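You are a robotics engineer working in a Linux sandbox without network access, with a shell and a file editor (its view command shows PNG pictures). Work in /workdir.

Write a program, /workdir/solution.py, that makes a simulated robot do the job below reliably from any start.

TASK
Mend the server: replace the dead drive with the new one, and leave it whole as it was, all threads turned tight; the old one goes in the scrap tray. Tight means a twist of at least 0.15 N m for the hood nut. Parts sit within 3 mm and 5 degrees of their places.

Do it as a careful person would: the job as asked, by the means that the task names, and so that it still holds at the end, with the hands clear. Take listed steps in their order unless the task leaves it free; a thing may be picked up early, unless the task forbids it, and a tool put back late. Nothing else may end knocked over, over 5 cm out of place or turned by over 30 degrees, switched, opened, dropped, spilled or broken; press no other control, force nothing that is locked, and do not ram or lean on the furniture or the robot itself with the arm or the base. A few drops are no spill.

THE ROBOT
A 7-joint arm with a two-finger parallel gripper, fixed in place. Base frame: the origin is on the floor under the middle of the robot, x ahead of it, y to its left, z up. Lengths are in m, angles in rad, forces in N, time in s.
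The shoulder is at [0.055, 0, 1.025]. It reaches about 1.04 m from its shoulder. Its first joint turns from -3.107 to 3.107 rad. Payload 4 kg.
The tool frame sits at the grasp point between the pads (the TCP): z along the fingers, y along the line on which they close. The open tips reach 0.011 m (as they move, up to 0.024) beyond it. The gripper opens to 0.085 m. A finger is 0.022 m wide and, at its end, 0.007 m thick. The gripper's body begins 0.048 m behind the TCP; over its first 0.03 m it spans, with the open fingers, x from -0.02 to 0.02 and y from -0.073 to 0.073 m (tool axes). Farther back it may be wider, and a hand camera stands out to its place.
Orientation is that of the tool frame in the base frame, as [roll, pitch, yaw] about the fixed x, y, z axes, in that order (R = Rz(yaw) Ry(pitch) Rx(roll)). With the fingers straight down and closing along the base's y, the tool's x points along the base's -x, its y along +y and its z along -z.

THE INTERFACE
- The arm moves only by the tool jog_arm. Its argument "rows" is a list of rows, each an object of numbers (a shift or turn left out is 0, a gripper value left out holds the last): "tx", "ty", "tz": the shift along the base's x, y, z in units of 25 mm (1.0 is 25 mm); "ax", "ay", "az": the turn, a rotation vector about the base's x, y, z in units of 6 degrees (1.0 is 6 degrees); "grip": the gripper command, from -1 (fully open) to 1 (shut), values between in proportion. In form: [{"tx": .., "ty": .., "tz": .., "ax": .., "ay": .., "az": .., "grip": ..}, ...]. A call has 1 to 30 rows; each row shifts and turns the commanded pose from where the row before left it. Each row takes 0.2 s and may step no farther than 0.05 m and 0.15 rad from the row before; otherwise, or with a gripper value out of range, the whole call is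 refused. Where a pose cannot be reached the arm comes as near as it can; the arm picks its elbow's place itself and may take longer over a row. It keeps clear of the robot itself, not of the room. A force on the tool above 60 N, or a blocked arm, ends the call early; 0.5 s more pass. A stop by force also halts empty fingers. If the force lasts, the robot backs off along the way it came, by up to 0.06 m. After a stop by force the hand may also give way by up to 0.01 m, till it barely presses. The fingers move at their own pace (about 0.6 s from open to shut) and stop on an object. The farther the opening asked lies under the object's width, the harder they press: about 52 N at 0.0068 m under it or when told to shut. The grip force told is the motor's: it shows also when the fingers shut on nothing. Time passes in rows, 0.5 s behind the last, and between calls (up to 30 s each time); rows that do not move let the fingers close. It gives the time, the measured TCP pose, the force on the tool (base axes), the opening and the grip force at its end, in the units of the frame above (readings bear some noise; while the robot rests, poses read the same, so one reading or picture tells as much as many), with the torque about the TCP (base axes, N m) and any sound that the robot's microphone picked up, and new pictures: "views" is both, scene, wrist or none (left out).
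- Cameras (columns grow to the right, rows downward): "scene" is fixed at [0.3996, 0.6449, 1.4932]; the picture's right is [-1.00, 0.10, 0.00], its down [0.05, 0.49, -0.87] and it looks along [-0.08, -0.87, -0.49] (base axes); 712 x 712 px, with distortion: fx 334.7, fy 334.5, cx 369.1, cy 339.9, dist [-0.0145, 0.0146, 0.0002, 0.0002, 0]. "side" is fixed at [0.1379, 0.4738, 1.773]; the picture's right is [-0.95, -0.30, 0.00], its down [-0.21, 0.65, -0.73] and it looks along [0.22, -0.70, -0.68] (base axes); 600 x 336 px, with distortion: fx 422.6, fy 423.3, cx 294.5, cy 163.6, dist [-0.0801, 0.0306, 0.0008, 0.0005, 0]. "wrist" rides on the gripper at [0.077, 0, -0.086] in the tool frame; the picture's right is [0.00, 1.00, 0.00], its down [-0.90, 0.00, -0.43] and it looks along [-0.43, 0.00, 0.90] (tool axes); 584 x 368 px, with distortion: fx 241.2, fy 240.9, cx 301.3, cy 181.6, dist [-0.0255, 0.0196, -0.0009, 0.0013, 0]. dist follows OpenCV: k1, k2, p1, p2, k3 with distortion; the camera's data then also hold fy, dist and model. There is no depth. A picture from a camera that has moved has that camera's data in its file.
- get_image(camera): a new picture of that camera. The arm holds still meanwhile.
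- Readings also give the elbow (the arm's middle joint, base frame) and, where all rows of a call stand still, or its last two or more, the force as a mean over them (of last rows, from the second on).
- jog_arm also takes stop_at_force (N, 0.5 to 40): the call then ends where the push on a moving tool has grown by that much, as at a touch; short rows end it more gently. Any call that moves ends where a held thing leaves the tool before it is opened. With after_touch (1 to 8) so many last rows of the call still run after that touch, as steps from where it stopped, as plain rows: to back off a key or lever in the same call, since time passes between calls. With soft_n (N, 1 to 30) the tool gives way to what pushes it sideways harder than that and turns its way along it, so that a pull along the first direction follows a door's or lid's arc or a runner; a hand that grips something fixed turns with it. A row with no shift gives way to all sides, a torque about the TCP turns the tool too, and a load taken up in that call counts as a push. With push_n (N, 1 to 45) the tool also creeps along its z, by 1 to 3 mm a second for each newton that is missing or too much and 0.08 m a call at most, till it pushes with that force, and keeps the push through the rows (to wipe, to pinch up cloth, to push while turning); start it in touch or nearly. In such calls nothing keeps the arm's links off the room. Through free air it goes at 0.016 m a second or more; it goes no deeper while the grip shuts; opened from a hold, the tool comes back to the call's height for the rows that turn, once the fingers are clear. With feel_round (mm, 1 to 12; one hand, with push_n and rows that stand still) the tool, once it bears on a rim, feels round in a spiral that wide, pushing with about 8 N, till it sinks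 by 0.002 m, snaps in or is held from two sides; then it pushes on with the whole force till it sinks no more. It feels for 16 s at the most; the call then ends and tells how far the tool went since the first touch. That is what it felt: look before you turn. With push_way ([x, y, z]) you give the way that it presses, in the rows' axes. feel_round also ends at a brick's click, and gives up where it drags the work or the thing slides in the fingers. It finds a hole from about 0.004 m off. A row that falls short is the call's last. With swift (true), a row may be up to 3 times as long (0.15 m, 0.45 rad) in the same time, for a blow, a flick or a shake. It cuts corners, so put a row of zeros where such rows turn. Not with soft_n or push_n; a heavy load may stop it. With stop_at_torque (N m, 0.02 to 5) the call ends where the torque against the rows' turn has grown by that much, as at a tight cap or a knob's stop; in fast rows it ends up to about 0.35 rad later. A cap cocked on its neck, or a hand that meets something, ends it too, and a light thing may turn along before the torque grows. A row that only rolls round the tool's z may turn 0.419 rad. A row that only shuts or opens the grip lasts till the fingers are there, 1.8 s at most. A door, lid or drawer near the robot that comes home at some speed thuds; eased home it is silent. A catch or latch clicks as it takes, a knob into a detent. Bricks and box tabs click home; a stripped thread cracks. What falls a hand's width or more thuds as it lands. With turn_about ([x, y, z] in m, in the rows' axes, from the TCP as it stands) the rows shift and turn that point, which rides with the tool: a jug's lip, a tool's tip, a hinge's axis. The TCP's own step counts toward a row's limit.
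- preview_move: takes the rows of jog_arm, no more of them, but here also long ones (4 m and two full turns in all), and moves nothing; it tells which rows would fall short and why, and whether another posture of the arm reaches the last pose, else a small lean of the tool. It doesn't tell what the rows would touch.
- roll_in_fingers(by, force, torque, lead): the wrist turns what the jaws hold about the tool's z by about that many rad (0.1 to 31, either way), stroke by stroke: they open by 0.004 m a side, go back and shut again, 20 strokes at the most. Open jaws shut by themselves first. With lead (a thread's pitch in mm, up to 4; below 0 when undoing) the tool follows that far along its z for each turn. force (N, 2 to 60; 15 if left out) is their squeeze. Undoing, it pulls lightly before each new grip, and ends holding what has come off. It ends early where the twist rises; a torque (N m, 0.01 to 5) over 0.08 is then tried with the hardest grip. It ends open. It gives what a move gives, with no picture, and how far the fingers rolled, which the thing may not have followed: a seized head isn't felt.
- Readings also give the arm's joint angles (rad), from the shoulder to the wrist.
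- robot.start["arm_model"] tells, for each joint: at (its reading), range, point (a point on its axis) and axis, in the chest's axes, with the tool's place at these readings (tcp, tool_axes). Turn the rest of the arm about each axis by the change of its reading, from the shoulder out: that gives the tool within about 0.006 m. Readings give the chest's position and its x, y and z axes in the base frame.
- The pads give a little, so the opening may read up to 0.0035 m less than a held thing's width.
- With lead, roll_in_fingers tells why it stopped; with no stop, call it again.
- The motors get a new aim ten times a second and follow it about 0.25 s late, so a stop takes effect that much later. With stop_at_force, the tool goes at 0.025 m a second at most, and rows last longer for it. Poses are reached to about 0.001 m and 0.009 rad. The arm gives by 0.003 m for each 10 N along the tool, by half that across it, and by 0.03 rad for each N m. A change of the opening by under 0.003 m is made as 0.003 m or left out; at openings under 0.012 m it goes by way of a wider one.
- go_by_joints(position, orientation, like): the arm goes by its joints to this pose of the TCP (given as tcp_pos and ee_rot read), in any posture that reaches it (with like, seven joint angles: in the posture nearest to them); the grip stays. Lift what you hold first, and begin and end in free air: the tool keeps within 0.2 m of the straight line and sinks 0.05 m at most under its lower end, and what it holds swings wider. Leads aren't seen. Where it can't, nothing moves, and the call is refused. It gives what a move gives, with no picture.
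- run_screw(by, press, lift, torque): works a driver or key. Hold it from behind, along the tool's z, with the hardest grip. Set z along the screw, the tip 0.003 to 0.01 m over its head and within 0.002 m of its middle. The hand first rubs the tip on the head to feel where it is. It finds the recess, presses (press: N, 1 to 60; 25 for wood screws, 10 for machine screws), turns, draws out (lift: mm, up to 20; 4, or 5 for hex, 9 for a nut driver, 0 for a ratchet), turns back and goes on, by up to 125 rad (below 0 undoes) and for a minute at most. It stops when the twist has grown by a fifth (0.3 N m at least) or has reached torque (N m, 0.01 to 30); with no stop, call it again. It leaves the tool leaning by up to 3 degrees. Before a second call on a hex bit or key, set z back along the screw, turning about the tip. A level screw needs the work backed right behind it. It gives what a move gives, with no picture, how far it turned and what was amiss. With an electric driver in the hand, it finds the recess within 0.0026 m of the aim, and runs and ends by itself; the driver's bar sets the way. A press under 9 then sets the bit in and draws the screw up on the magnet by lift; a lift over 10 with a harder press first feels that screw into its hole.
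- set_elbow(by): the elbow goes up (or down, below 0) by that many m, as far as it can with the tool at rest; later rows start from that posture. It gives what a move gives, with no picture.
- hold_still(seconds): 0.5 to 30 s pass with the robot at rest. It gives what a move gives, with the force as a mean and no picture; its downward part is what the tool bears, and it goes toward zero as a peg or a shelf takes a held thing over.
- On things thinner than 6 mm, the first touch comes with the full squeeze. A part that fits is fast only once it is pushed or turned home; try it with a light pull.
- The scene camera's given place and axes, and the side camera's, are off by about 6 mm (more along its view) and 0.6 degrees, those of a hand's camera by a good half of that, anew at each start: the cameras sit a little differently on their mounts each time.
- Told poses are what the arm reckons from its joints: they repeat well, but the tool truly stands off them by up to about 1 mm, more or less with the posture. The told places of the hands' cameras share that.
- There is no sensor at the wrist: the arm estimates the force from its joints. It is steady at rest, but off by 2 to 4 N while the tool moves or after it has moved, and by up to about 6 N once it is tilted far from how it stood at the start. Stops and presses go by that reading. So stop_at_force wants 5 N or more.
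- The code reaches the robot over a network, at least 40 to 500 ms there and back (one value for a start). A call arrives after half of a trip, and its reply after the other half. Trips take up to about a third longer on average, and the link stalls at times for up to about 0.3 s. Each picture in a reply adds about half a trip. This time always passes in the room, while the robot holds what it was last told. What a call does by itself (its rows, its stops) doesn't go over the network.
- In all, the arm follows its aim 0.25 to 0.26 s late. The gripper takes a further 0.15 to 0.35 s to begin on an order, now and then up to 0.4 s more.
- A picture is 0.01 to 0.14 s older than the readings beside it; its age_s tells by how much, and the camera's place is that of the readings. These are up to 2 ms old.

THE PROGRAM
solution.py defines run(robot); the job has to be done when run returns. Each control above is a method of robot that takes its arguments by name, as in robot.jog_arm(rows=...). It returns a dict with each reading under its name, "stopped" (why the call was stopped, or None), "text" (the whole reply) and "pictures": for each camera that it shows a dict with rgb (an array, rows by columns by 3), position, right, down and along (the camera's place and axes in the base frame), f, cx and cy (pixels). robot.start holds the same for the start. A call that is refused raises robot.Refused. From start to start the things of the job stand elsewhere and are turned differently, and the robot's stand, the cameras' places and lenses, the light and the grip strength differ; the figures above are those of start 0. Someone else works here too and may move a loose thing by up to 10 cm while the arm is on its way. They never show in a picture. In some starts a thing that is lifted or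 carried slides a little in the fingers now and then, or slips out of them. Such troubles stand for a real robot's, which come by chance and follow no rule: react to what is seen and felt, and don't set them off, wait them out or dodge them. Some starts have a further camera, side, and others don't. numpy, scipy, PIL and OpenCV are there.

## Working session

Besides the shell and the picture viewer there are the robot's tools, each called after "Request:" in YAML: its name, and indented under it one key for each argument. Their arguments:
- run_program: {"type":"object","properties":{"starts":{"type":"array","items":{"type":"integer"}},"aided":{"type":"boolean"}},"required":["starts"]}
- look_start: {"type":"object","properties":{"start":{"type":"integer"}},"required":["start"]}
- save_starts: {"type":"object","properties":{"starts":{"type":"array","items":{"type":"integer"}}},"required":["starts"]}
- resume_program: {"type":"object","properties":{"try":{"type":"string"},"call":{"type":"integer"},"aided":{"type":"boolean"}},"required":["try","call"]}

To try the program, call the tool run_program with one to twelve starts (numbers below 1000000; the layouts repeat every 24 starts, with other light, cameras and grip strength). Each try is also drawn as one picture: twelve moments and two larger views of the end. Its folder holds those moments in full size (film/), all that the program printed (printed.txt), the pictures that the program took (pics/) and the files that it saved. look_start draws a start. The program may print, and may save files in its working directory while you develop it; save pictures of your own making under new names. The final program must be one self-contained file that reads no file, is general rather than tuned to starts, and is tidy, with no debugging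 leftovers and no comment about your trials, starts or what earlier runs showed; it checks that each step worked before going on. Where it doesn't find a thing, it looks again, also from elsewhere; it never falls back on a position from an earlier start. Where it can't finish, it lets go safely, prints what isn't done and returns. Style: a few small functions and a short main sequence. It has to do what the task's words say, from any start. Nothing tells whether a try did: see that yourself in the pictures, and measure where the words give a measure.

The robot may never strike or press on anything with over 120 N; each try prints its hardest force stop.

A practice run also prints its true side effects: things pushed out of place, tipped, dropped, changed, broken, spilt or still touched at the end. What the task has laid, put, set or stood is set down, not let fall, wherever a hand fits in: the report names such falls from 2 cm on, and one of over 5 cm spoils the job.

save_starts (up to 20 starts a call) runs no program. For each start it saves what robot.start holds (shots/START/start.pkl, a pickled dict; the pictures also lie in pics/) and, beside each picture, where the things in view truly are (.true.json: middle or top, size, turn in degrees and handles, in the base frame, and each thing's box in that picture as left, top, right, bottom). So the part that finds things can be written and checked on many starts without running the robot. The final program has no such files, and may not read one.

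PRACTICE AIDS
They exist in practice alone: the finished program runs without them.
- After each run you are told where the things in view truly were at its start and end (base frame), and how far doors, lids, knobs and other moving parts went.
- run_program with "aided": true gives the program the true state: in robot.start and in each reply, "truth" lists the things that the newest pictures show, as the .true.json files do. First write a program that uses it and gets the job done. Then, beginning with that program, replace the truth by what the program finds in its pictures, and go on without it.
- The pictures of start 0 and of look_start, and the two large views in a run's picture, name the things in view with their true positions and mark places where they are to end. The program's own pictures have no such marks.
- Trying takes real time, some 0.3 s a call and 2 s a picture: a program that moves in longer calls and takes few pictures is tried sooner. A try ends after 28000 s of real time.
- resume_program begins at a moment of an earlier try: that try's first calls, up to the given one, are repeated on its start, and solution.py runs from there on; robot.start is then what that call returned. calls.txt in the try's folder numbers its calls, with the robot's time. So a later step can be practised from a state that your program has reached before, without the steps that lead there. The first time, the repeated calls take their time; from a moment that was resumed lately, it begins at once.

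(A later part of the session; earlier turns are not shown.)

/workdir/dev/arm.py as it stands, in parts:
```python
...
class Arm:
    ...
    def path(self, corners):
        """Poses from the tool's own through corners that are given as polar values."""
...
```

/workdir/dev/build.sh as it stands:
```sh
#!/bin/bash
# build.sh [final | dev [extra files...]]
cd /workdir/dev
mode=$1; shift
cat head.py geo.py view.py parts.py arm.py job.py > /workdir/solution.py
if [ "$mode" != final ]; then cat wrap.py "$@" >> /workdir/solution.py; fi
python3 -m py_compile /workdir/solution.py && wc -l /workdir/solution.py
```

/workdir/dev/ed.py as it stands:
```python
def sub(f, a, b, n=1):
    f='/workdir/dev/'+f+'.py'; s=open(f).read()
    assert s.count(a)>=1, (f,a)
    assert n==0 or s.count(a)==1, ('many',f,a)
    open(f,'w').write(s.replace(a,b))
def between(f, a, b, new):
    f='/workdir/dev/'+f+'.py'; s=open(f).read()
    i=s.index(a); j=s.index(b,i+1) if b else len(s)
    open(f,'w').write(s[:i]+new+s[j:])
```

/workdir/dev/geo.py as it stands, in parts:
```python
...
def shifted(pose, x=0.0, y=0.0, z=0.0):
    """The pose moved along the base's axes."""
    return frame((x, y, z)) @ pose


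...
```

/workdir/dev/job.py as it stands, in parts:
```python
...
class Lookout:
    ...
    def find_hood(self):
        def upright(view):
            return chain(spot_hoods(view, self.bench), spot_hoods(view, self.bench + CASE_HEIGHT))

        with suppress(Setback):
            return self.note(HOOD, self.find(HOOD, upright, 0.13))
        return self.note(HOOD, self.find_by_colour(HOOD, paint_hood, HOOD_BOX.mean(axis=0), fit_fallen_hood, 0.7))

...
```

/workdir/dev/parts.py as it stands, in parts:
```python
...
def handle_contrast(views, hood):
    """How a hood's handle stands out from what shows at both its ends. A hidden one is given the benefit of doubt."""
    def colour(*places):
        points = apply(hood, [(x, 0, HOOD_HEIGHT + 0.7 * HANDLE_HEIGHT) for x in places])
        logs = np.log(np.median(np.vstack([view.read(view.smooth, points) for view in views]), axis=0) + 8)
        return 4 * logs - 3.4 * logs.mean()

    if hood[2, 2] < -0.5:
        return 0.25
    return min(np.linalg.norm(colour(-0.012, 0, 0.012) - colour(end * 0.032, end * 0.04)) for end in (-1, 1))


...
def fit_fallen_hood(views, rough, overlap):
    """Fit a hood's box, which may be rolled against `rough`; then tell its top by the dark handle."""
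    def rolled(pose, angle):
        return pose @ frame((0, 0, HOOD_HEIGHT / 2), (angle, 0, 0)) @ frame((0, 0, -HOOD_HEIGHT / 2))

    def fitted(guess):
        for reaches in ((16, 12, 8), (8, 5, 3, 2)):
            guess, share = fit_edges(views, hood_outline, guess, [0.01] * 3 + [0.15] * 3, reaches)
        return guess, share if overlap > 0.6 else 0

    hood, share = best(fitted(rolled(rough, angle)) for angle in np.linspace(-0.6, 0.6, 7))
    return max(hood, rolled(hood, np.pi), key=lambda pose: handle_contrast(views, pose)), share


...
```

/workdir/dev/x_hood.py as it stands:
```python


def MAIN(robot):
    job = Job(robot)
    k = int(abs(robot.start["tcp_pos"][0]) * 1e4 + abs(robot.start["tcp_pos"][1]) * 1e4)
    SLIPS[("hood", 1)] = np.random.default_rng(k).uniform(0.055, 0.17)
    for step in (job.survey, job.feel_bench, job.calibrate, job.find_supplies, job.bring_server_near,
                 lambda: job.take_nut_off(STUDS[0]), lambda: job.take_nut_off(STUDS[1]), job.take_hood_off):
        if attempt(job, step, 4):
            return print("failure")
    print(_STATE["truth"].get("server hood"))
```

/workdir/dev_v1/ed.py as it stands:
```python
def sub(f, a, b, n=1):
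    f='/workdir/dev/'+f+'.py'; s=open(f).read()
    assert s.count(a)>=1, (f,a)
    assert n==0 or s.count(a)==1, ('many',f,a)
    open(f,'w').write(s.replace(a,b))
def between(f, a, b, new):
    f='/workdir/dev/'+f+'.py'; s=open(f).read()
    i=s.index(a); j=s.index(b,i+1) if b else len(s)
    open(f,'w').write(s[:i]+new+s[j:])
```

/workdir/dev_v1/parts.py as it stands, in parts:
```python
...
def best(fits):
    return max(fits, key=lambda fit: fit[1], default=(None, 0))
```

View /workdir/pics/a.jpg

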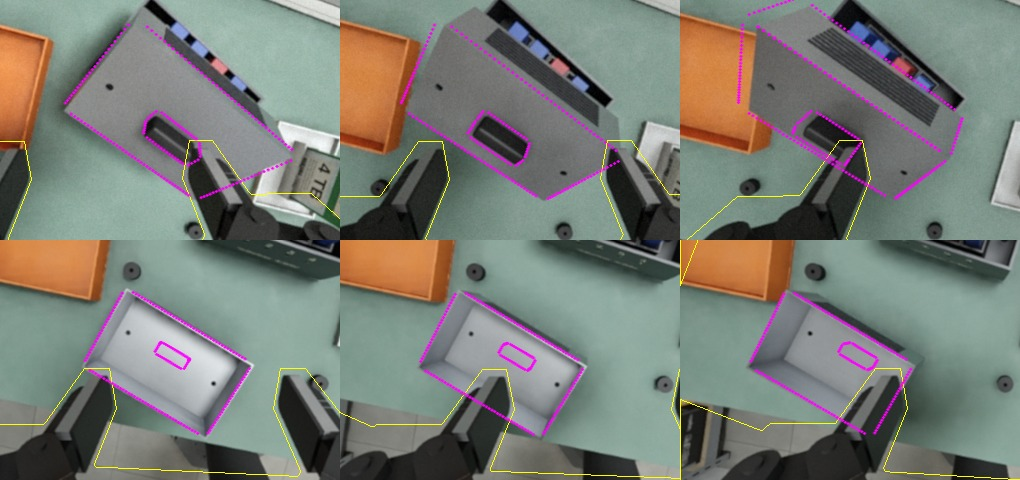

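```bash
cd /workdir; python3 - <<'E'
import sys; sys.path.insert(0,'dev')
from ed import *
sub('parts','''    hood, share = best(fitted(rolled(rough, angle)) for angle in np.linspace(-0.6, 0.6, 7))''','''    hood, share = best(fitted(shifted(rolled(rough, angle), z=z))
                       for angle in np.linspace(-0.45, 0.45, 7) for z in (-0.015, 0, 0.015))''')
E
cd dev; for th in 0.5 0.35 0.25; do sed -i -E "s/min\(0\.[0-9]+, cosines/min($th, cosines/" parts.py; echo $th; python3 t51.py | grep 026 | sed 's/np.float[0-9]*//g; s/upright.*ov//'; done
```

```text
0.5
026_24  0.86 sh 0.73 err [ 0.001 -0.001 -0.   ] tilt 160/157 [0.25, (0.01)]
026_26  0.92 sh 0.91 err [ 0.001  0.001 -0.004] tilt 161/157 [0.25, (0.06)]
026_33  0.95 sh 0.91 err [ 0.     0.004 -0.005] tilt 176/180 [0.25, (0.01)]
026_34  0.82 sh 0.80 err [ 0.001 -0.001 -0.002] tilt 178/180 [0.25, (0.03)]
026_44  0.74 sh 0.85 err [ 0.001 -0.001 -0.   ] tilt 158/157 [0.25, (0.02)]
026_47  0.79 sh 0.90 err [ 0.001 -0.002  0.001] tilt 93/90 [(0.46), (0.37)]
026_28  0.79 sh 1.00 err [0.001 0.    0.001] tilt 14/14 [(0.63), 0.25]
026_41  0.78 sh 0.54 err [ 0.002 -0.001  0.002] tilt 34/34 [(0.31), 0.25]
026_32  0.81 sh 1.00 err [-0.001  0.     0.   ] tilt 0/0 [(0.75), 0.25]
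0.35
026_24  0.85 sh 0.74 err [ 0.001 -0.001 -0.   ] tilt 160/157 [0.25, (0.01)]
026_26  0.92 sh 0.91 err [ 0.001  0.001 -0.003] tilt 161/157 [0.25, (0.06)]
026_33  0.94 sh 0.92 err [ 0.     0.004 -0.005] tilt 176/180 [0.25, (0.01)]
026_34  0.82 sh 0.78 err [ 0.001 -0.001 -0.002] tilt 178/180 [0.25, (0.03)]
026_44  0.71 sh 0.77 err [-0.     0.    -0.003] tilt 155/157 [0.25, (0.01)]
026_47  0.79 sh 0.90 err [ 0.001 -0.002  0.001] tilt 93/90 [(0.46), (0.37)]
026_28  0.79 sh 1.00 err [0.001 0.    0.001] tilt 14/14 [(0.63), 0.25]
026_41  0.78 sh 0.71 err [ 0.     0.    -0.001] tilt 34/34 [(0.36), 0.25]
026_32  0.81 sh 1.00 err [-0.001  0.     0.   ] tilt 0/0 [(0.75), 0.25]
0.25
026_24  0.84 sh 0.77 err [ 0.001 -0.001  0.   ] tilt 159/157 [0.25, (0.0)]
026_26  0.92 sh 0.91 err [ 0.001  0.001 -0.003] tilt 161/157 [0.25, (0.06)]
026_33  0.93 sh 0.91 err [ 0.     0.004 -0.005] tilt 176/180 [0.25, (0.01)]
026_34  0.81 sh 0.75 err [ 0.001 -0.    -0.003] tilt 178/180 [0.25, (0.03)]
026_44  0.71 sh 0.80 err [-0.    -0.    -0.003] tilt 155/157 [0.25, (0.01)]
026_47  0.78 sh 0.89 err [ 0.001 -0.002  0.001] tilt 94/90 [(0.46), (0.37)]
026_28  0.79 sh 1.00 err [0.001 0.    0.001] tilt 14/14 [(0.63), 0.25]
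026_41  0.78 sh 0.51 err [ 0.002 -0.001  0.001] tilt 34/34 [(0.34), 0.25]
026_32  0.81 sh 1.00 err [-0.001  0.     0.   ] tilt 0/0 [(0.75), 0.25]
```

```bash
cd /workdir; sed -i -E "s/min\(0\.[0-9]+, cosines/min(0.35, cosines/" dev/parts.py; python3 - <<'E'
import sys; sys.path.insert(0,'dev')
from ed import *
sub('parts','''    if hood[2, 2] < -0.5:
        return 0.25
    return min(np.linalg.norm(colour(-0.012, 0, 0.012) - colour(end * 0.032, end * 0.04)) for end in (-1, 1))''','''    if hood[2, 2] < -0.5:
        return 0.1
    handle, left, right = colour(-0.012, 0, 0.012), colour(-0.032, -0.04), colour(0.032, 0.04)
    return np.linalg.norm([handle - left, handle - right], axis=1).min() - 0.4 * np.linalg.norm(left - right)''')
sub('job','fit_fallen_hood, 0.7)','fit_fallen_hood, 0.55)')
E
cd dev; python3 t51.py | grep 026 | sed 's/np.float[0-9]*//g; s/upright.*tilt//' | tr '\n' ';'; cd ..; dev/build.sh dev x_hood.py
```

```text
026_24  160/157 [0.1, (-0.02)];026_26  161/157 [0.1, (0.05)];026_33  176/180 [0.1, (-0.04)];026_34  178/180 [0.1, (0.01)];026_44  155/157 [0.1, (-0.01)];026_47  93/90 [(0.37), (0.17)];026_28  14/14 [(0.55), 0.1];026_41  34/34 [(0.32), 0.1];026_32  0/0 [(0.73), 0.1];1815 /workdir/solution.py
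```

Request:
run_program:
  starts: [24,28,33,34,41,47]
  aided: true

```text
start 24: the program ran to its end; ended at 1701 s after 822 calls; force stops 0; side effects: none; picture: runs/027_start24/film.png
truly, at the start (base frame, m): server case middle [0.441, -0.473, 0.811], turned -144.0 degrees; server hood middle [0.441, -0.473, 0.856], turned -144.0 degrees; new drive middle [0.247, -0.601, 0.801], turned -135.0 degrees; hood nut middle [0.493, -0.435, 0.878], turned -144.0 degrees; hood nut middle [0.389, -0.51, 0.878], turned -144.0 degrees; scrap tray top [0.573, -0.29, 0.744], turned -135.0 degrees
truly, at the end (base frame, m): server case middle [0.441, -0.473, 0.811], turned -144.0 degrees; server hood middle [0.551, -0.495, 0.807], turned 49.0 degrees; server drive middle [0.47, -0.451, 0.81], turned -144.0 degrees; server drive middle [0.451, -0.465, 0.81], turned -144.0 degrees; server drive middle [0.412, -0.494, 0.81], turned -144.0 degrees; new drive middle [0.247, -0.601, 0.801], turned -135.0 degrees; hood nut middle [0.435, -0.239, 0.746], turned -143.0 degrees; hood nut middle [0.266, -0.455, 0.746], turned 94.0 degrees; dead drive middle [0.431, -0.48, 0.81], turned -144.0 degrees; scrap tray top [0.573, -0.29, 0.744], turned -135.0 degrees; spare drive tray middle [0.247, -0.601, 0.752], turned -135.0 degrees
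INJECT ('hood', 1) at 0.128
#195 try_best: the hood slipped out of the fingers
#255 find: the hood is not to be seen
#362 find: the hood is not to be seen
#394 try_best: the hood slipped out of the fingers
#447 find: the hood is not to be seen
  return _methods._mean(a, axis=axis, dtype=dtype,
  ret = um.true_divide(
#586 try_best: the hand has no way there
#651 find: the hood is not to be seen
#820 find: the hood is not to be seen
failure

start 28: the program ran to its end; ended at 825 s after 275 calls; force stops 0; side effects: none; picture: runs/027_start28/film.png
truly, at the start (base frame, m): server case middle [0.2, -0.618, 0.811], turned -168.0 degrees; server hood middle [0.2, -0.618, 0.856], turned -168.0 degrees; new drive middle [-0.05, -0.55, 0.801], turned 180.0 degrees; hood nut middle [0.262, -0.605, 0.878], turned -168.0 degrees; hood nut middle [0.137, -0.632, 0.878], turned -168.0 degrees; scrap tray top [0.4, -0.56, 0.744], turned 180.0 degrees; scrap tray middle [0.4, -0.56, 0.757], turned 180.0 degrees; spare drive tray middle [-0.05, -0.55, 0.752], turned 180.0 degrees
truly, at the end (base frame, m): server case middle [0.2, -0.618, 0.811], turned -168.0 degrees; server hood middle [0.144, -0.46, 0.774], turned 12.0 degrees; server drive middle [0.235, -0.611, 0.81], turned -168.0 degrees; server drive middle [0.211, -0.616, 0.81], turned -168.0 degrees; server drive middle [0.164, -0.626, 0.81], turned -168.0 degrees; new drive middle [-0.05, -0.55, 0.801], turned 180.0 degrees; hood nut middle [0.28, -0.446, 0.746], turned -109.0 degrees; hood nut middle [0.039, -0.536, 0.746], turned -81.0 degrees; dead drive middle [0.188, -0.621, 0.81], turned -168.0 degrees; scrap tray top [0.4, -0.56, 0.744], turned 180.0 degrees; spare drive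 tray middle [-0.05, -0.55, 0.752], turned 180.0 degrees; scrap tray middle [0.4, -0.56, 0.757], turned 180.0 degrees; server leaflet middle [0.128, -0.829, 0.873], turned -174.0 degrees
INJECT ('hood', 1) at 0.084
#191 try_best: the hood slipped out of the fingers
#238 find: the hood is not to be seen
((0.144, -0.46, 0.774), 12.0, 0)

start 33: the program ran to its end; ended at 1538 s after 732 calls; force stops 0; side effects: none; picture: runs/027_start33/film.png
truly, at the start (base frame, m): server case middle [0.273, -0.537, 0.811], turned -180.0 degrees; server hood middle [0.273, -0.537, 0.856], turned -180.0 degrees; new drive middle [0.05, -0.45, 0.801], turned 180.0 degrees; hood nut middle [0.337, -0.537, 0.878], turned -180.0 degrees; hood nut middle [0.209, -0.537, 0.878], turned -180.0 degrees; scrap tray top [0.5, -0.46, 0.744], turned 180.0 degrees
truly, at the end (base frame, m): server case middle [0.273, -0.537, 0.811], turned -180.0 degrees; server hood middle [-0.124, -0.424, 0.79], turned 25.0 degrees; server drive middle [0.309, -0.537, 0.81], turned -180.0 degrees; server drive middle [0.285, -0.537, 0.81], turned -180.0 degrees; server drive middle [0.237, -0.537, 0.81], turned -180.0 degrees; new drive middle [0.05, -0.45, 0.801], turned 180.0 degrees; hood nut middle [0.377, -0.351, 0.746], turned 90.0 degrees; hood nut middle [0.14, -0.43, 0.746], turned 91.0 degrees; dead drive middle [0.261, -0.537, 0.81], turned -180.0 degrees; scrap tray top [0.5, -0.46, 0.744], turned 180.0 degrees; spare drive tray middle [0.05, -0.45, 0.752], turned 180.0 degrees
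INJECT ('hood', 1) at 0.134
#191 try_best: the hood slipped out of the fingers
#254 find: the hood is not to be seen
#357 find: the hood is not to be seen
#375 line_up: the arm can't get to a place
#377 line_up: the arm can't get to a place
#379 line_up: the arm can't get to a place
#454 find: the hood is not to be seen
#545 find: the hood is not to be seen
#565 line_up: the hood is no longer where it was seen
#629 find: the hood is not to be seen
#656 lift: the hood slipped out of the fingers
#710 find: the hood is not to be seen
#730 line_up: the hood is no longer where it was seen
failure

start 34: the program ran to its end; ended at 974 s after 383 calls; force stops 0; side effects: none; picture: runs/027_start34/film.png
truly, at the start (base frame, m): server case middle [0.151, -0.58, 0.811], turned 174.0 degrees; server hood middle [0.151, -0.58, 0.856], turned 174.0 degrees; new drive middle [-0.008, -0.504, 0.801], turned -179.0 degrees; hood nut middle [0.215, -0.586, 0.878], turned 174.0 degrees; hood nut middle [0.088, -0.574, 0.878], turned 174.0 degrees; scrap tray top [0.442, -0.51, 0.744], turned -179.0 degrees; spare drive tray middle [-0.008, -0.504, 0.752], turned -179.0 degrees; server leaflet middle [0.156, -0.784, 0.873], turned 173.0 degrees
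truly, at the end (base frame, m): server case middle [0.151, -0.58, 0.811], turned 174.0 degrees; server hood middle [0.16, -0.395, 0.774], turned 175.0 degrees; server drive middle [0.187, -0.584, 0.81], turned 174.0 degrees; server drive middle [0.163, -0.581, 0.81], turned 174.0 degrees; server drive middle [0.115, -0.577, 0.81], turned 174.0 degrees; new drive middle [-0.008, -0.504, 0.801], turned -179.0 degrees; hood nut middle [0.301, -0.47, 0.746], turned 83.0 degrees; hood nut middle [0.034, -0.39, 0.746], turned -99.0 degrees; dead drive middle [0.139, -0.579, 0.81], turned 174.0 degrees; scrap tray top [0.442, -0.51, 0.744], turned -179.0 degrees; spare drive tray middle [-0.008, -0.504, 0.752], turned -179.0 degrees; scrap tray middle [0.442, -0.51, 0.757], turned -179.0 degrees; server leaflet middle [0.156, -0.784, 0.873], turned 173.0 degrees
INJECT ('hood', 1) at 0.124
#193 try_best: the hood slipped out of the fingers
#249 find: the hood is not to be seen
  return _methods._mean(a, axis=axis, dtype=dtype,
  ret = um.true_divide(
((0.16, -0.395, 0.774), 175.0, 0)

start 41: the program ran to its end; ended at 834 s after 282 calls; force stops 0; side effects: none; picture: runs/027_start41/film.png
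truly, at the start (base frame, m): server case middle [0.214, -0.568, 0.811], turned 153.0 degrees; server hood middle [0.214, -0.568, 0.856], turned 153.0 degrees; new drive middle [0.0, -0.5, 0.801], turned 180.0 degrees; hood nut middle [0.271, -0.596, 0.878], turned 153.0 degrees; hood nut middle [0.157, -0.539, 0.878], turned 153.0 degrees; scrap tray top [0.45, -0.51, 0.744], turned 180.0 degrees; spare drive tray middle [0.0, -0.5, 0.752], turned 180.0 degrees
truly, at the end (base frame, m): server case middle [0.214, -0.568, 0.811], turned 153.0 degrees; server hood middle [0.22, -0.4, 0.774], turned 154.0 degrees; server drive middle [0.246, -0.584, 0.81], turned 153.0 degrees; server drive middle [0.225, -0.573, 0.81], turned 153.0 degrees; server drive middle [0.182, -0.552, 0.81], turned 153.0 degrees; new drive middle [0.0, -0.5, 0.801], turned 180.0 degrees; hood nut middle [0.395, -0.377, 0.746], turned 3.0 degrees; hood nut middle [0.09, -0.39, 0.746], turned -119.0 degrees; dead drive middle [0.203, -0.562, 0.81], turned 153.0 degrees; scrap tray top [0.45, -0.51, 0.744], turned 180.0 degrees; spare drive tray middle [0.0, -0.5, 0.752], turned 180.0 degrees; scrap tray middle [0.45, -0.51, 0.757], turned 180.0 degrees; server leaflet middle [0.187, -0.814, 0.873], turned 175.0 degrees
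INJECT ('hood', 1) at 0.082
#196 try_best: the hood slipped out of the fingers
#249 find: the hood is not to be seen
((0.22, -0.4, 0.774), 154.0, 0)

start 47: the program ran to its end; ended at 1165 s after 520 calls; force stops 0; side effects: none; picture: runs/027_start47/film.png
truly, at the start (base frame, m): server case middle [0.475, -0.555, 0.811], turned -137.0 degrees; server hood middle [0.475, -0.555, 0.856], turned -137.0 degrees; new drive middle [0.318, -0.601, 0.801], turned -135.0 degrees; hood nut middle [0.521, -0.511, 0.878], turned -137.0 degrees; hood nut middle [0.428, -0.599, 0.878], turned -137.0 degrees; scrap tray top [0.643, -0.29, 0.744], turned -135.0 degrees; spare drive tray middle [0.318, -0.601, 0.752], turned -135.0 degrees
truly, at the end (base frame, m): server case middle [0.443, -0.524, 0.811], turned -136.0 degrees; server hood middle [0.344, -0.41, 0.774], turned -136.0 degrees; server drive middle [0.469, -0.499, 0.81], turned -136.0 degrees; server drive middle [0.452, -0.515, 0.81], turned -136.0 degrees; server drive middle [0.417, -0.548, 0.81], turned -136.0 degrees; new drive middle [0.318, -0.601, 0.801], turned -135.0 degrees; hood nut middle [0.471, -0.345, 0.746], turned -48.0 degrees; hood nut middle [0.251, -0.515, 0.746], turned 73.0 degrees; dead drive middle [0.434, -0.532, 0.81], turned -136.0 degrees; scrap tray top [0.643, -0.29, 0.744], turned -135.0 degrees; spare drive tray middle [0.318, -0.601, 0.752], turned -135.0 degrees; scrap tray middle [0.643, -0.29, 0.757], turned -135.0 degrees; server leaflet middle [0.687, -0.667, 0.873], turned -149.0 degrees
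INJECT ('hood', 1) at 0.092
#225 try_best: the hood slipped out of the fingers
#278 find: the hood is not to be seen
#296 line_up: the arm can't get to a place
#298 line_up: the arm can't get to a place
#300 line_up: the arm can't get to a place
#302 line_up: the arm can't get to a place
#369 find: the hood is not to be seen
#390 line_up: the hood is no longer where it was seen
#450 find: the hood is not to be seen
((0.344, -0.41, 0.774), -136.0, 0)
```

```bash
cd /workdir && ls && ls dev && wc -l dev/{head,geo,view,parts,arm,job,wrap}.py && cat dev/build.sh && ls runs | tail -30
```

```text
__pycache__
data
dev
dev_v1
dev_v2
dev_v3
dev_v4
dump.py
mont.py
pics
runs
shots
solution.py
start0
arm.py
at.sh
build.sh
drops.py
dropset.py
e1.py
e10.py
e11.py
e12.py
e2.py
e3.py
e4.py
e5.py
e6.py
e7.py
e8.py
e9.py
ed.py
geo.py
head.py
job.py
l.sh
lib0.py
lint.py
m.py
moves.py
p.py
parts.py
slides.py
steps.py
t1.py
t10.py
t11.py
t12.py
t13.py
t14.py
t2.py
t20.py
t21.py
t22.py
t23.py
t24.py
t25.py
t26.py
t3.py
t30.py
t31.py
t32.py
t33.py
t34.py
t35.py
t36.py
t37.py
t38.py
t39.py
t4.py
t40.py
t41.py
t42.py
t43.py
t44.py
t45.py
t46.py
t47.py
t48.py
t49.py
t5.py
t50.py
t51.py
t6.py
t7.py
t8.py
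t9.py
tl.sh
util.py
view.py
wrap.py
x_drops.py
x_hood.py
x_inj.py
    1 dev/head.py
  132 dev/geo.py
  218 dev/view.py
  276 dev/parts.py
  223 dev/arm.py
  755 dev/job.py
  199 dev/wrap.py
 1804 total
#!/bin/bash
# build.sh [final | dev [extra files...]]
cd /workdir/dev
mode=$1; shift
cat head.py geo.py view.py parts.py arm.py job.py > /workdir/solution.py
if [ "$mode" != final ]; then cat wrap.py "$@" >> /workdir/solution.py; fi
python3 -m py_compile /workdir/solution.py && wc -l /workdir/solution.py
024_start49
024_start50
024_start51
024_start52
024_start53
024_start54
024_start55
024_start56
024_start57
024_start58
024_start59
025_start70
026_start24
026_start26
026_start28
026_start30
026_start32
026_start33
026_start34
026_start35
026_start41
026_start43
026_start44
026_start47
027_start24
027_start28
027_start33
027_start34
027_start41
027_start47
```

```bash
cd /workdir && cat dev/head.py dev/geo.py dev/view.py
```

```text
"""Mend the server: nuts off, hood off, dead drive to the scrap tray, new drive in, hood on, nuts tight."""
from collections import namedtuple
from contextlib import suppress
from itertools import chain, islice, product

import cv2
import numpy as np
from scipy import ndimage
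from scipy.optimize import minimize
from scipy.signal import fftconvolve
from scipy.spatial.transform import Rotation

# ---------------------------------------------------------------- geometry

ROUND = np.arange(12) * np.pi / 6


def frame(xyz=(0, 0, 0), turn=(0, 0, 0)):
    """A 4x4 pose from a place and a rotation vector."""
    pose = np.eye(4)
    pose[:3, :3] = Rotation.from_rotvec(turn).as_matrix()
    pose[:3, 3] = xyz
    return pose


def level(xyz, yaw):
    return frame(xyz, (0, 0, yaw))


def shifted(pose, x=0.0, y=0.0, z=0.0):
    """The pose moved along the base's axes."""
    return frame((x, y, z)) @ pose


def apply(pose, points):
    return np.asarray(points, float) @ pose[:3, :3].T + pose[:3, 3]


def yaw_of(pose):
    return np.arctan2(pose[1, 0], pose[0, 0])


def turn_of(matrix):
    return Rotation.from_matrix(matrix[:3, :3]).as_rotvec()


def tilt_of(pose):
    return np.arccos(np.clip(pose[2, 2], -1, 1))


def wrap(angle, period=2 * np.pi):
    return (angle + period / 2) % period - period / 2


def apart(a, b):
    """The level distance between two poses."""
    return np.linalg.norm(a[:2, 3] - b[:2, 3])


def box(half_x, half_y, low, high):
    return np.array([(x, y, z) for x in (-half_x, half_x) for y in (-half_y, half_y) for z in (low, high)])


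def walls(half_x, half_y, high):
    """The four walls of an open box, as boxes."""
    return ([box(0.003, half_y, 0, high) + (side * (half_x - 0.002), 0, 0) for side in (-1, 1)]
            + [box(half_x, 0.003, 0, high) + (0, side * (half_y - 0.002), 0) for side in (-1, 1)])


def sides(corners):
    """A box's sides toward -x, +x, -y, +y, +z and -z, each with its corners anticlockwise from outside."""
    return corners[np.array([(0, 1, 3, 2), (4, 6, 7, 5), (0, 4, 5, 1), (2, 3, 7, 6), (1, 5, 7, 3), (0, 2, 6, 4)])]


def facing(panels, eye):
    """How squarely each flat panel faces `eye`: a cosine."""
    normals, rays = np.cross(panels[:, 1] - panels[:, 0], panels[:, 2] - panels[:, 1]), eye - panels.mean(axis=1)
    return (normals * rays).sum(axis=1) / np.linalg.norm(normals, axis=1) / np.linalg.norm(rays, axis=1)


def lattice(shape, counts=(3, 3, 3)):
    """A grid of points through the box round a shape."""
    return np.array(list(product(*map(np.linspace, shape.min(axis=0), shape.max(axis=0), counts))))


def resting(shape, turn):
    """The pose in which a shape that is turned so lies on the ground, round the origin."""
    points = apply(frame(turn=turn), shape)
    middle = (points.min(axis=0) + points.max(axis=0)) / 2
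    return frame((-middle[0], -middle[1], -points[:, 2].min()), turn)


def depth_in(shape, pose, points):
    """How deep points lie in the box round a shape; below zero outside it."""
    local = apply(np.linalg.inv(pose), points)
    return np.minimum(local - shape.min(axis=0), shape.max(axis=0) - local).min(axis=-1)


def edge(a, b, step=0.003):
    """Points along a straight edge, each with the edge's direction."""
    a, b = np.array(a, float), np.array(b, float)
    length = np.linalg.norm(b - a)
    count = max(1, int(length / step))
    shares = 0.05 + 0.9 * (np.arange(count)[:, None] + 0.5) / count
    return np.hstack([a + shares * (b - a), np.tile((b - a) / length, (count, 1))])


def rectangle(half_x, half_y, z, x=0.0, step=0.003):
    corners = [(x + i * half_x, j * half_y, z) for i, j in ((-1, -1), (1, -1), (1, 1), (-1, 1))]
    return np.vstack([edge(corners[i - 1], corners[i], step) for i in range(4)])


def circle(radius, z, x=0.0, count=32):
    angles = np.linspace(0, 2 * np.pi, count, endpoint=False)
    cos, sin = np.cos(angles), np.sin(angles)
    return np.column_stack([x + radius * cos, radius * sin, np.full(count, z), -sin, cos, 0 * cos])


def borders(panels, step):
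    return [edge(panel[i - 1], panel[i], step) for panel in panels for i in range(4)]


def silhouette(shape, eye, step):
    """The edges that bound a convex shape as seen from `eye`."""
    rays = (shape - eye) @ np.linalg.svd([shape.mean(axis=0) - eye])[2].T
    hull = shape[cv2.convexHull(np.float32(rays[:, 1:] / rays[:, :1]), returnPoints=False)[:, 0]]
    return np.vstack([edge(hull[i - 1], hull[i], step) for i in range(len(hull))])


def tip_reach(gap):
    """How far the finger tips stand beyond the TCP at this opening."""
    return 0.024 - 0.057 * (1 - np.sqrt(1 - (gap / 0.114 - 0.1) ** 2))


# ---------------------------------------------------------------- pictures


class View:
    """One picture with its camera. `mount` corrects the camera's told pose, in the camera's axes."""

    def __init__(self, picture, mount=np.eye(4), tool=None, gap=None, held=()):
        self.rgb = picture["rgb"].astype(np.float32)
        self.told = np.eye(4)
        self.told[:3] = np.column_stack([picture[key] for key in ("right", "down", "along", "position")])
        self.mount, self.tool = mount, tool
        self.lens = np.array([[picture["f"], 0, picture["cx"]],
                              [0, picture.get("fy", picture["f"]), picture["cy"]], [0, 0, 1]])
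        self.dist = np.array(picture.get("dist", np.zeros(5)), float)
        self.smooth = cv2.GaussianBlur(self.rgb, (0, 0), 0.8)
        self.grey, log = self.smooth.mean(axis=2), np.log(self.smooth + 8)
        self.tint = np.dstack([log[..., 1] - log[..., 0], log[..., 1] - log[..., 2]])
        self.clear = np.ones(self.rgb.shape[:2], np.uint8)
        if tool is not None:
            for piece in finger_pieces(gap) + list(held):
                self.clear &= 1 - self.covered(apply(tool, piece))

    @property
    def camera(self):
        return self.told @ self.mount

    def project(self, points, mount=None):
        camera = self.camera if mount is None else self.told @ mount
        local = (np.asarray(points) - camera[:3, 3]) @ camera[:3, :3]
        x, y = np.clip(local[..., :2] / np.maximum(local[..., 2:], 1e-3), -3, 3).T
        k1, k2, p1, p2 = self.dist[:4]
        square = np.minimum(x * x + y * y, 3.0)
        scale = 1 + k1 * square + k2 * square ** 2
        u = x * scale + 2 * p1 * x * y + p2 * (square + 2 * x * x)
        v = y * scale + 2 * p2 * x * y + p1 * (square + 2 * y * y)
        return np.stack([u.T, v.T], -1) * self.lens[[0, 1], [0, 1]] + self.lens[:2, 2]

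    def eye_in(self, pose):
        return apply(np.linalg.inv(pose), self.camera[:3, 3])

    def span(self, length, z):
        """How many pixels a length covers at height z under the camera."""
        return int(length * self.lens[0, 0] / max(self.camera[2, 3] - z, 0.05))

    def covered(self, shape):
        """The mask that a convex shape covers."""
        outline = cv2.convexHull(self.project(shape).round().astype(np.int32))
        return cv2.fillConvexPoly(np.zeros_like(self.clear), outline, 1)

    def on_plane(self, pixels, z):
        """Where the pixels' rays meet the level plane at height z."""
        flat = cv2.undistortPoints(np.asarray(pixels, float).reshape(-1, 1, 2), self.lens, self.dist)[:, 0]
        rays = np.column_stack([flat, np.ones(len(flat))]) @ self.camera[:3, :3].T
        eye = self.camera[:3, 3]
        return eye + rays * ((z - eye[2]) / np.minimum(rays[:, 2:], -1e-3))

    def sample(self, image, pixels, order=cv2.INTER_LINEAR):
        """The image's values at an array of pixels; zero outside the picture."""
        grid = pixels.reshape(-1, pixels.shape[-2], 2).astype(np.float32)
        values = cv2.remap(image, grid, None, order, borderMode=cv2.BORDER_CONSTANT)
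        return values.reshape(pixels.shape[:-1] + image.shape[2:])

    def sees(self, pixels):
        return self.sample(self.clear, pixels, cv2.INTER_NEAREST) > 0

    def read(self, image, points):
        """The image's values at those of the points that are in sight."""
        pixels = self.project(points)
        return self.sample(np.float32(image), pixels)[self.sees(pixels)]


def finger_pieces(gap):
    """Convex pieces of the gripper, in the tool frame."""
    tip, pieces = tip_reach(gap), [box(0.017, 0.04, -0.06, -0.047)]
    for side in (-1, 1):
        pad = box(0.0125, 0.006, tip - 0.04, tip + 0.001) + (0, side * (gap / 2 + 0.005), 0)
        joint = box(0.015, 0.016, tip - 0.05, tip - 0.037) + (0, side * (gap / 2 + 0.015), 0)
        knuckle = box(0.015, 0.03, -0.08, -0.06) + (0, side * (0.035 + gap / 8), 0)
        pieces += [pad, np.vstack([joint, knuckle])]
    return pieces


def find_edges(view, model, pose, reach):
    """For the model's points: the picture's edge within `reach` pixels, its normal, and its weight."""
    points = apply(pose, model[:, :3])
    pixels = view.project(points)
    along = view.project(points + 1e-4 * model[:, 3:] @ pose[:3, :3].T) - pixels
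    normal = along[:, ::-1] * (1, -1) / (np.linalg.norm(along, axis=1, keepdims=True) + 1e-12)
    steps = np.arange(-reach - 1, reach + 1.01, 0.5)
    line = pixels[:, None] + steps[:, None] * normal[:, None]
    colours = view.sample(view.smooth, line, cv2.INTER_CUBIC)
    slope = np.linalg.norm(colours[:, 2:] - colours[:, :-2], axis=2)
    before, here, after = slope[:, :-2], slope[:, 1:-1], slope[:, 2:]
    peaks = (here >= before) & (here > after) & (here > 4)
    merit = peaks * np.sqrt(here) * np.exp(-(steps[2:-2] / reach) ** 2)
    at = np.arange(len(model)), merit.argmax(axis=1)
    offset = steps[2:-2][at[1]] + 0.25 * (before - after)[at] / np.minimum((before - 2 * here + after)[at], -1e-6)
    visible = view.sees(line[:, [0, len(steps) // 2, -1]]).all(axis=1)
    weight = visible * peaks[at] * np.minimum(here[at] / 15, 1)
    return pixels + (offset * peaks[at])[:, None] * normal, normal, weight, visible


def fit_edges(views, edges, pose, spread, reaches=(8, 5, 3, 2, 2), pivot=None, mount_spread=np.zeros(6)):
    """Lay a part's edges on those in the pictures. `edges` gives those that show from a point in its frame.

    `spread` tells how far the pose may give, as three shifts and three turns in its own axes or those of `pivot`;
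    `mount_spread` tells the same of the camera's mount. Gives the pose and the share of edges that agree.
    """
    pivot, mount = pose if pivot is None else pivot, views[0].mount
    start, models = np.linalg.inv(pivot) @ pose, [edges(view.eye_in(pose)) for view in views]
    scale = np.concatenate([spread, mount_spread])
    free, values = np.flatnonzero(scale), np.zeros(12)

    def poses(values):
        change = values * scale
        return pivot @ frame(change[:3], change[3:6]) @ start, mount @ frame(change[6:9], change[9:])

    def misses(values):
        pose, mount = poses(values)
        return np.concatenate([((view.project(apply(pose, model[:, :3]), mount) - target) * normal).sum(axis=1)
                               for view, model, (target, normal, _, _) in zip(views, models, found)])

    for reach in reaches:
        found = [find_edges(view, model, pose, reach) for view, model in zip(views, models)]
        strength = np.concatenate([each[2] for each in found])
        miss = misses(values)
        slopes = np.column_stack([(misses(values + 0.01 * np.eye(12)[i]) - miss) / 0.01 for i in free])
        step = np.zeros(len(free))
        for width in (1.0, 0.6, 0.4, 0.3, 0.25, 0.25):
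            weight = strength / (1 + ((miss + slopes @ step) / (width * reach)) ** 2) ** 2
            step = -np.linalg.solve(slopes.T @ (weight[:, None] * slopes) + np.eye(len(free)),
                                    slopes.T @ (weight * miss) + values[free])
        values[free] += step
        pose, fitted = poses(values)
        for view in views:
            view.mount = fitted
    visible = np.concatenate([each[3] for each in found])
    agreeing = (np.abs(misses(values)) < 1.0) & (strength > 0)
    ways = np.abs(np.vstack(models)[:, 3:]).argmax(axis=1)
    shares = [agreeing[ways == way].sum() / max(visible[ways == way].sum(), 0.3 * (ways == way).sum())
              for way in range(3) if (ways == way).mean() > 0.2]
    return pose, min(shares)


def blobs(mask, least=12, gap=0):
    """The pixels of each patch of a mask, largest first; pieces up to `gap` pixels apart count as one."""
    labels = ndimage.label(ndimage.maximum_filter(mask, gap + 1))[0] * mask
    patches = [np.argwhere(labels[part] == i + 1)[:, ::-1] + (part[1].start, part[0].start)
               for i, part in enumerate(ndimage.find_objects(labels))]
    return sorted((patch for patch in patches if len(patch) >= least), key=len, reverse=True)


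def dark_patches(view, z, width):
    """Patches darker than their surroundings, up to `width` wide at height z."""
    size = view.span(width, z) | 1
    around = cv2.morphologyEx(view.grey, cv2.MORPH_CLOSE, cv2.getStructuringElement(cv2.MORPH_ELLIPSE, (size, size)))
    return [patch for share in (0.55, 0.75) for patch in blobs((view.grey < share * around) & (view.clear > 0))]


def rings(view, z, radius, cell=0.0015):
    """The middles of level circles of this radius at height z, the clearest first."""
    x, y = np.mgrid[-0.4:0.4:cell, -0.4:0.4:cell]
    points = view.on_plane([view.lens[:2, 2]], z)[0] + np.dstack([x, y, 0 * x])
    pixels = view.project(points)
    along_x, along_y = np.gradient(np.log(view.sample(view.smooth, pixels) + 8), axis=(0, 1))
    slopes = ((along_x + 1j * along_y) ** 2).sum(axis=2) * view.sees(pixels)
    spokes = np.add.outer(np.arange(-10, 11), 1j * np.arange(-10, 11))
    ring = np.exp(-(np.abs(spokes) - radius / cell) ** 2 - 2j * np.angle(spokes))
    score = fftconvolve(slopes / (np.abs(slopes) + 0.002), ring / np.abs(ring).sum(), "same").real
    peaks = (score == ndimage.maximum_filter(score, 9)) & (score > 0.5)
    return points[peaks][np.argsort(-score[peaks])]


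def footprint(view, patch, z):
    """The pose, length and width of the rectangle round a patch that lies at height z."""
    middle, (a, b), degrees = cv2.minAreaRect(view.on_plane(patch, z)[:, :2].astype(np.float32))
    return level((*middle, z), np.radians(degrees + 90 * (b > a))), max(a, b), min(a, b)


def crossing(views, masks):
    """The point where the rays through the middles of masks come nearest to each other."""
    across, eyes = [], [view.camera[:3, 3] for view in views]
    for view, mask, eye in zip(views, masks, eyes):
        moments = cv2.moments(mask, True)
        middle = np.array([moments["m10"], moments["m01"]]) / max(moments["m00"], 1)
        ray = view.on_plane([middle], eye[2] - 1)[0] - eye
        across.append(np.eye(3) - np.outer(ray, ray) / (ray @ ray))
    return np.linalg.lstsq(sum(across), sum(each @ eye for each, eye in zip(across, eyes)), rcond=None)[0]


def match_masks(views, masks, paint, middle):
    """The pose, however turned, in which a part's painted picture covers the masks best, and how well it does."""
    def overlap(pose):
        pairs = [(paint(view, pose), mask) for view, mask in zip(views, masks)]
        return sum(cv2.countNonZero(a & b) for a, b in pairs) / sum(cv2.countNonZero(a | b) + 1 for a, b in pairs)

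    def centred(tilt, yaw, spin):
        pose = level(target, yaw) @ frame(turn=(0, tilt, 0)) @ level(-middle, spin)
        return shifted(pose, *(target - crossing(views, [paint(view, pose) for view in views])))

    def refined(start, size):
        def posed(values):
            return start @ frame(middle + values[:3] / 25, values[3:]) @ frame(-middle)

        fit = minimize(lambda values: -overlap(posed(values)), np.zeros(6), method="Nelder-Mead",
                       options={"initial_simplex": size * np.eye(7, 6, -1), "xatol": 0.005, "fatol": 0.002})
        return posed(fit.x), -fit.fun

    target, step = crossing(views, masks), np.pi / 6
    starts = [centred(tilt, yaw, spin) for tilt in np.arange(7) * step for spin in np.arange(6) * step
              for yaw in np.arange(0, 2 * np.pi, step / max(np.sin(tilt), 0.01))]
    pose, _ = best(refined(start, 0.2) for start in sorted(starts, key=overlap)[-8:])
    return refined(pose, 0.08)


def best(fits):
    return max(fits, key=lambda fit: fit[1], default=(None, 0))
```

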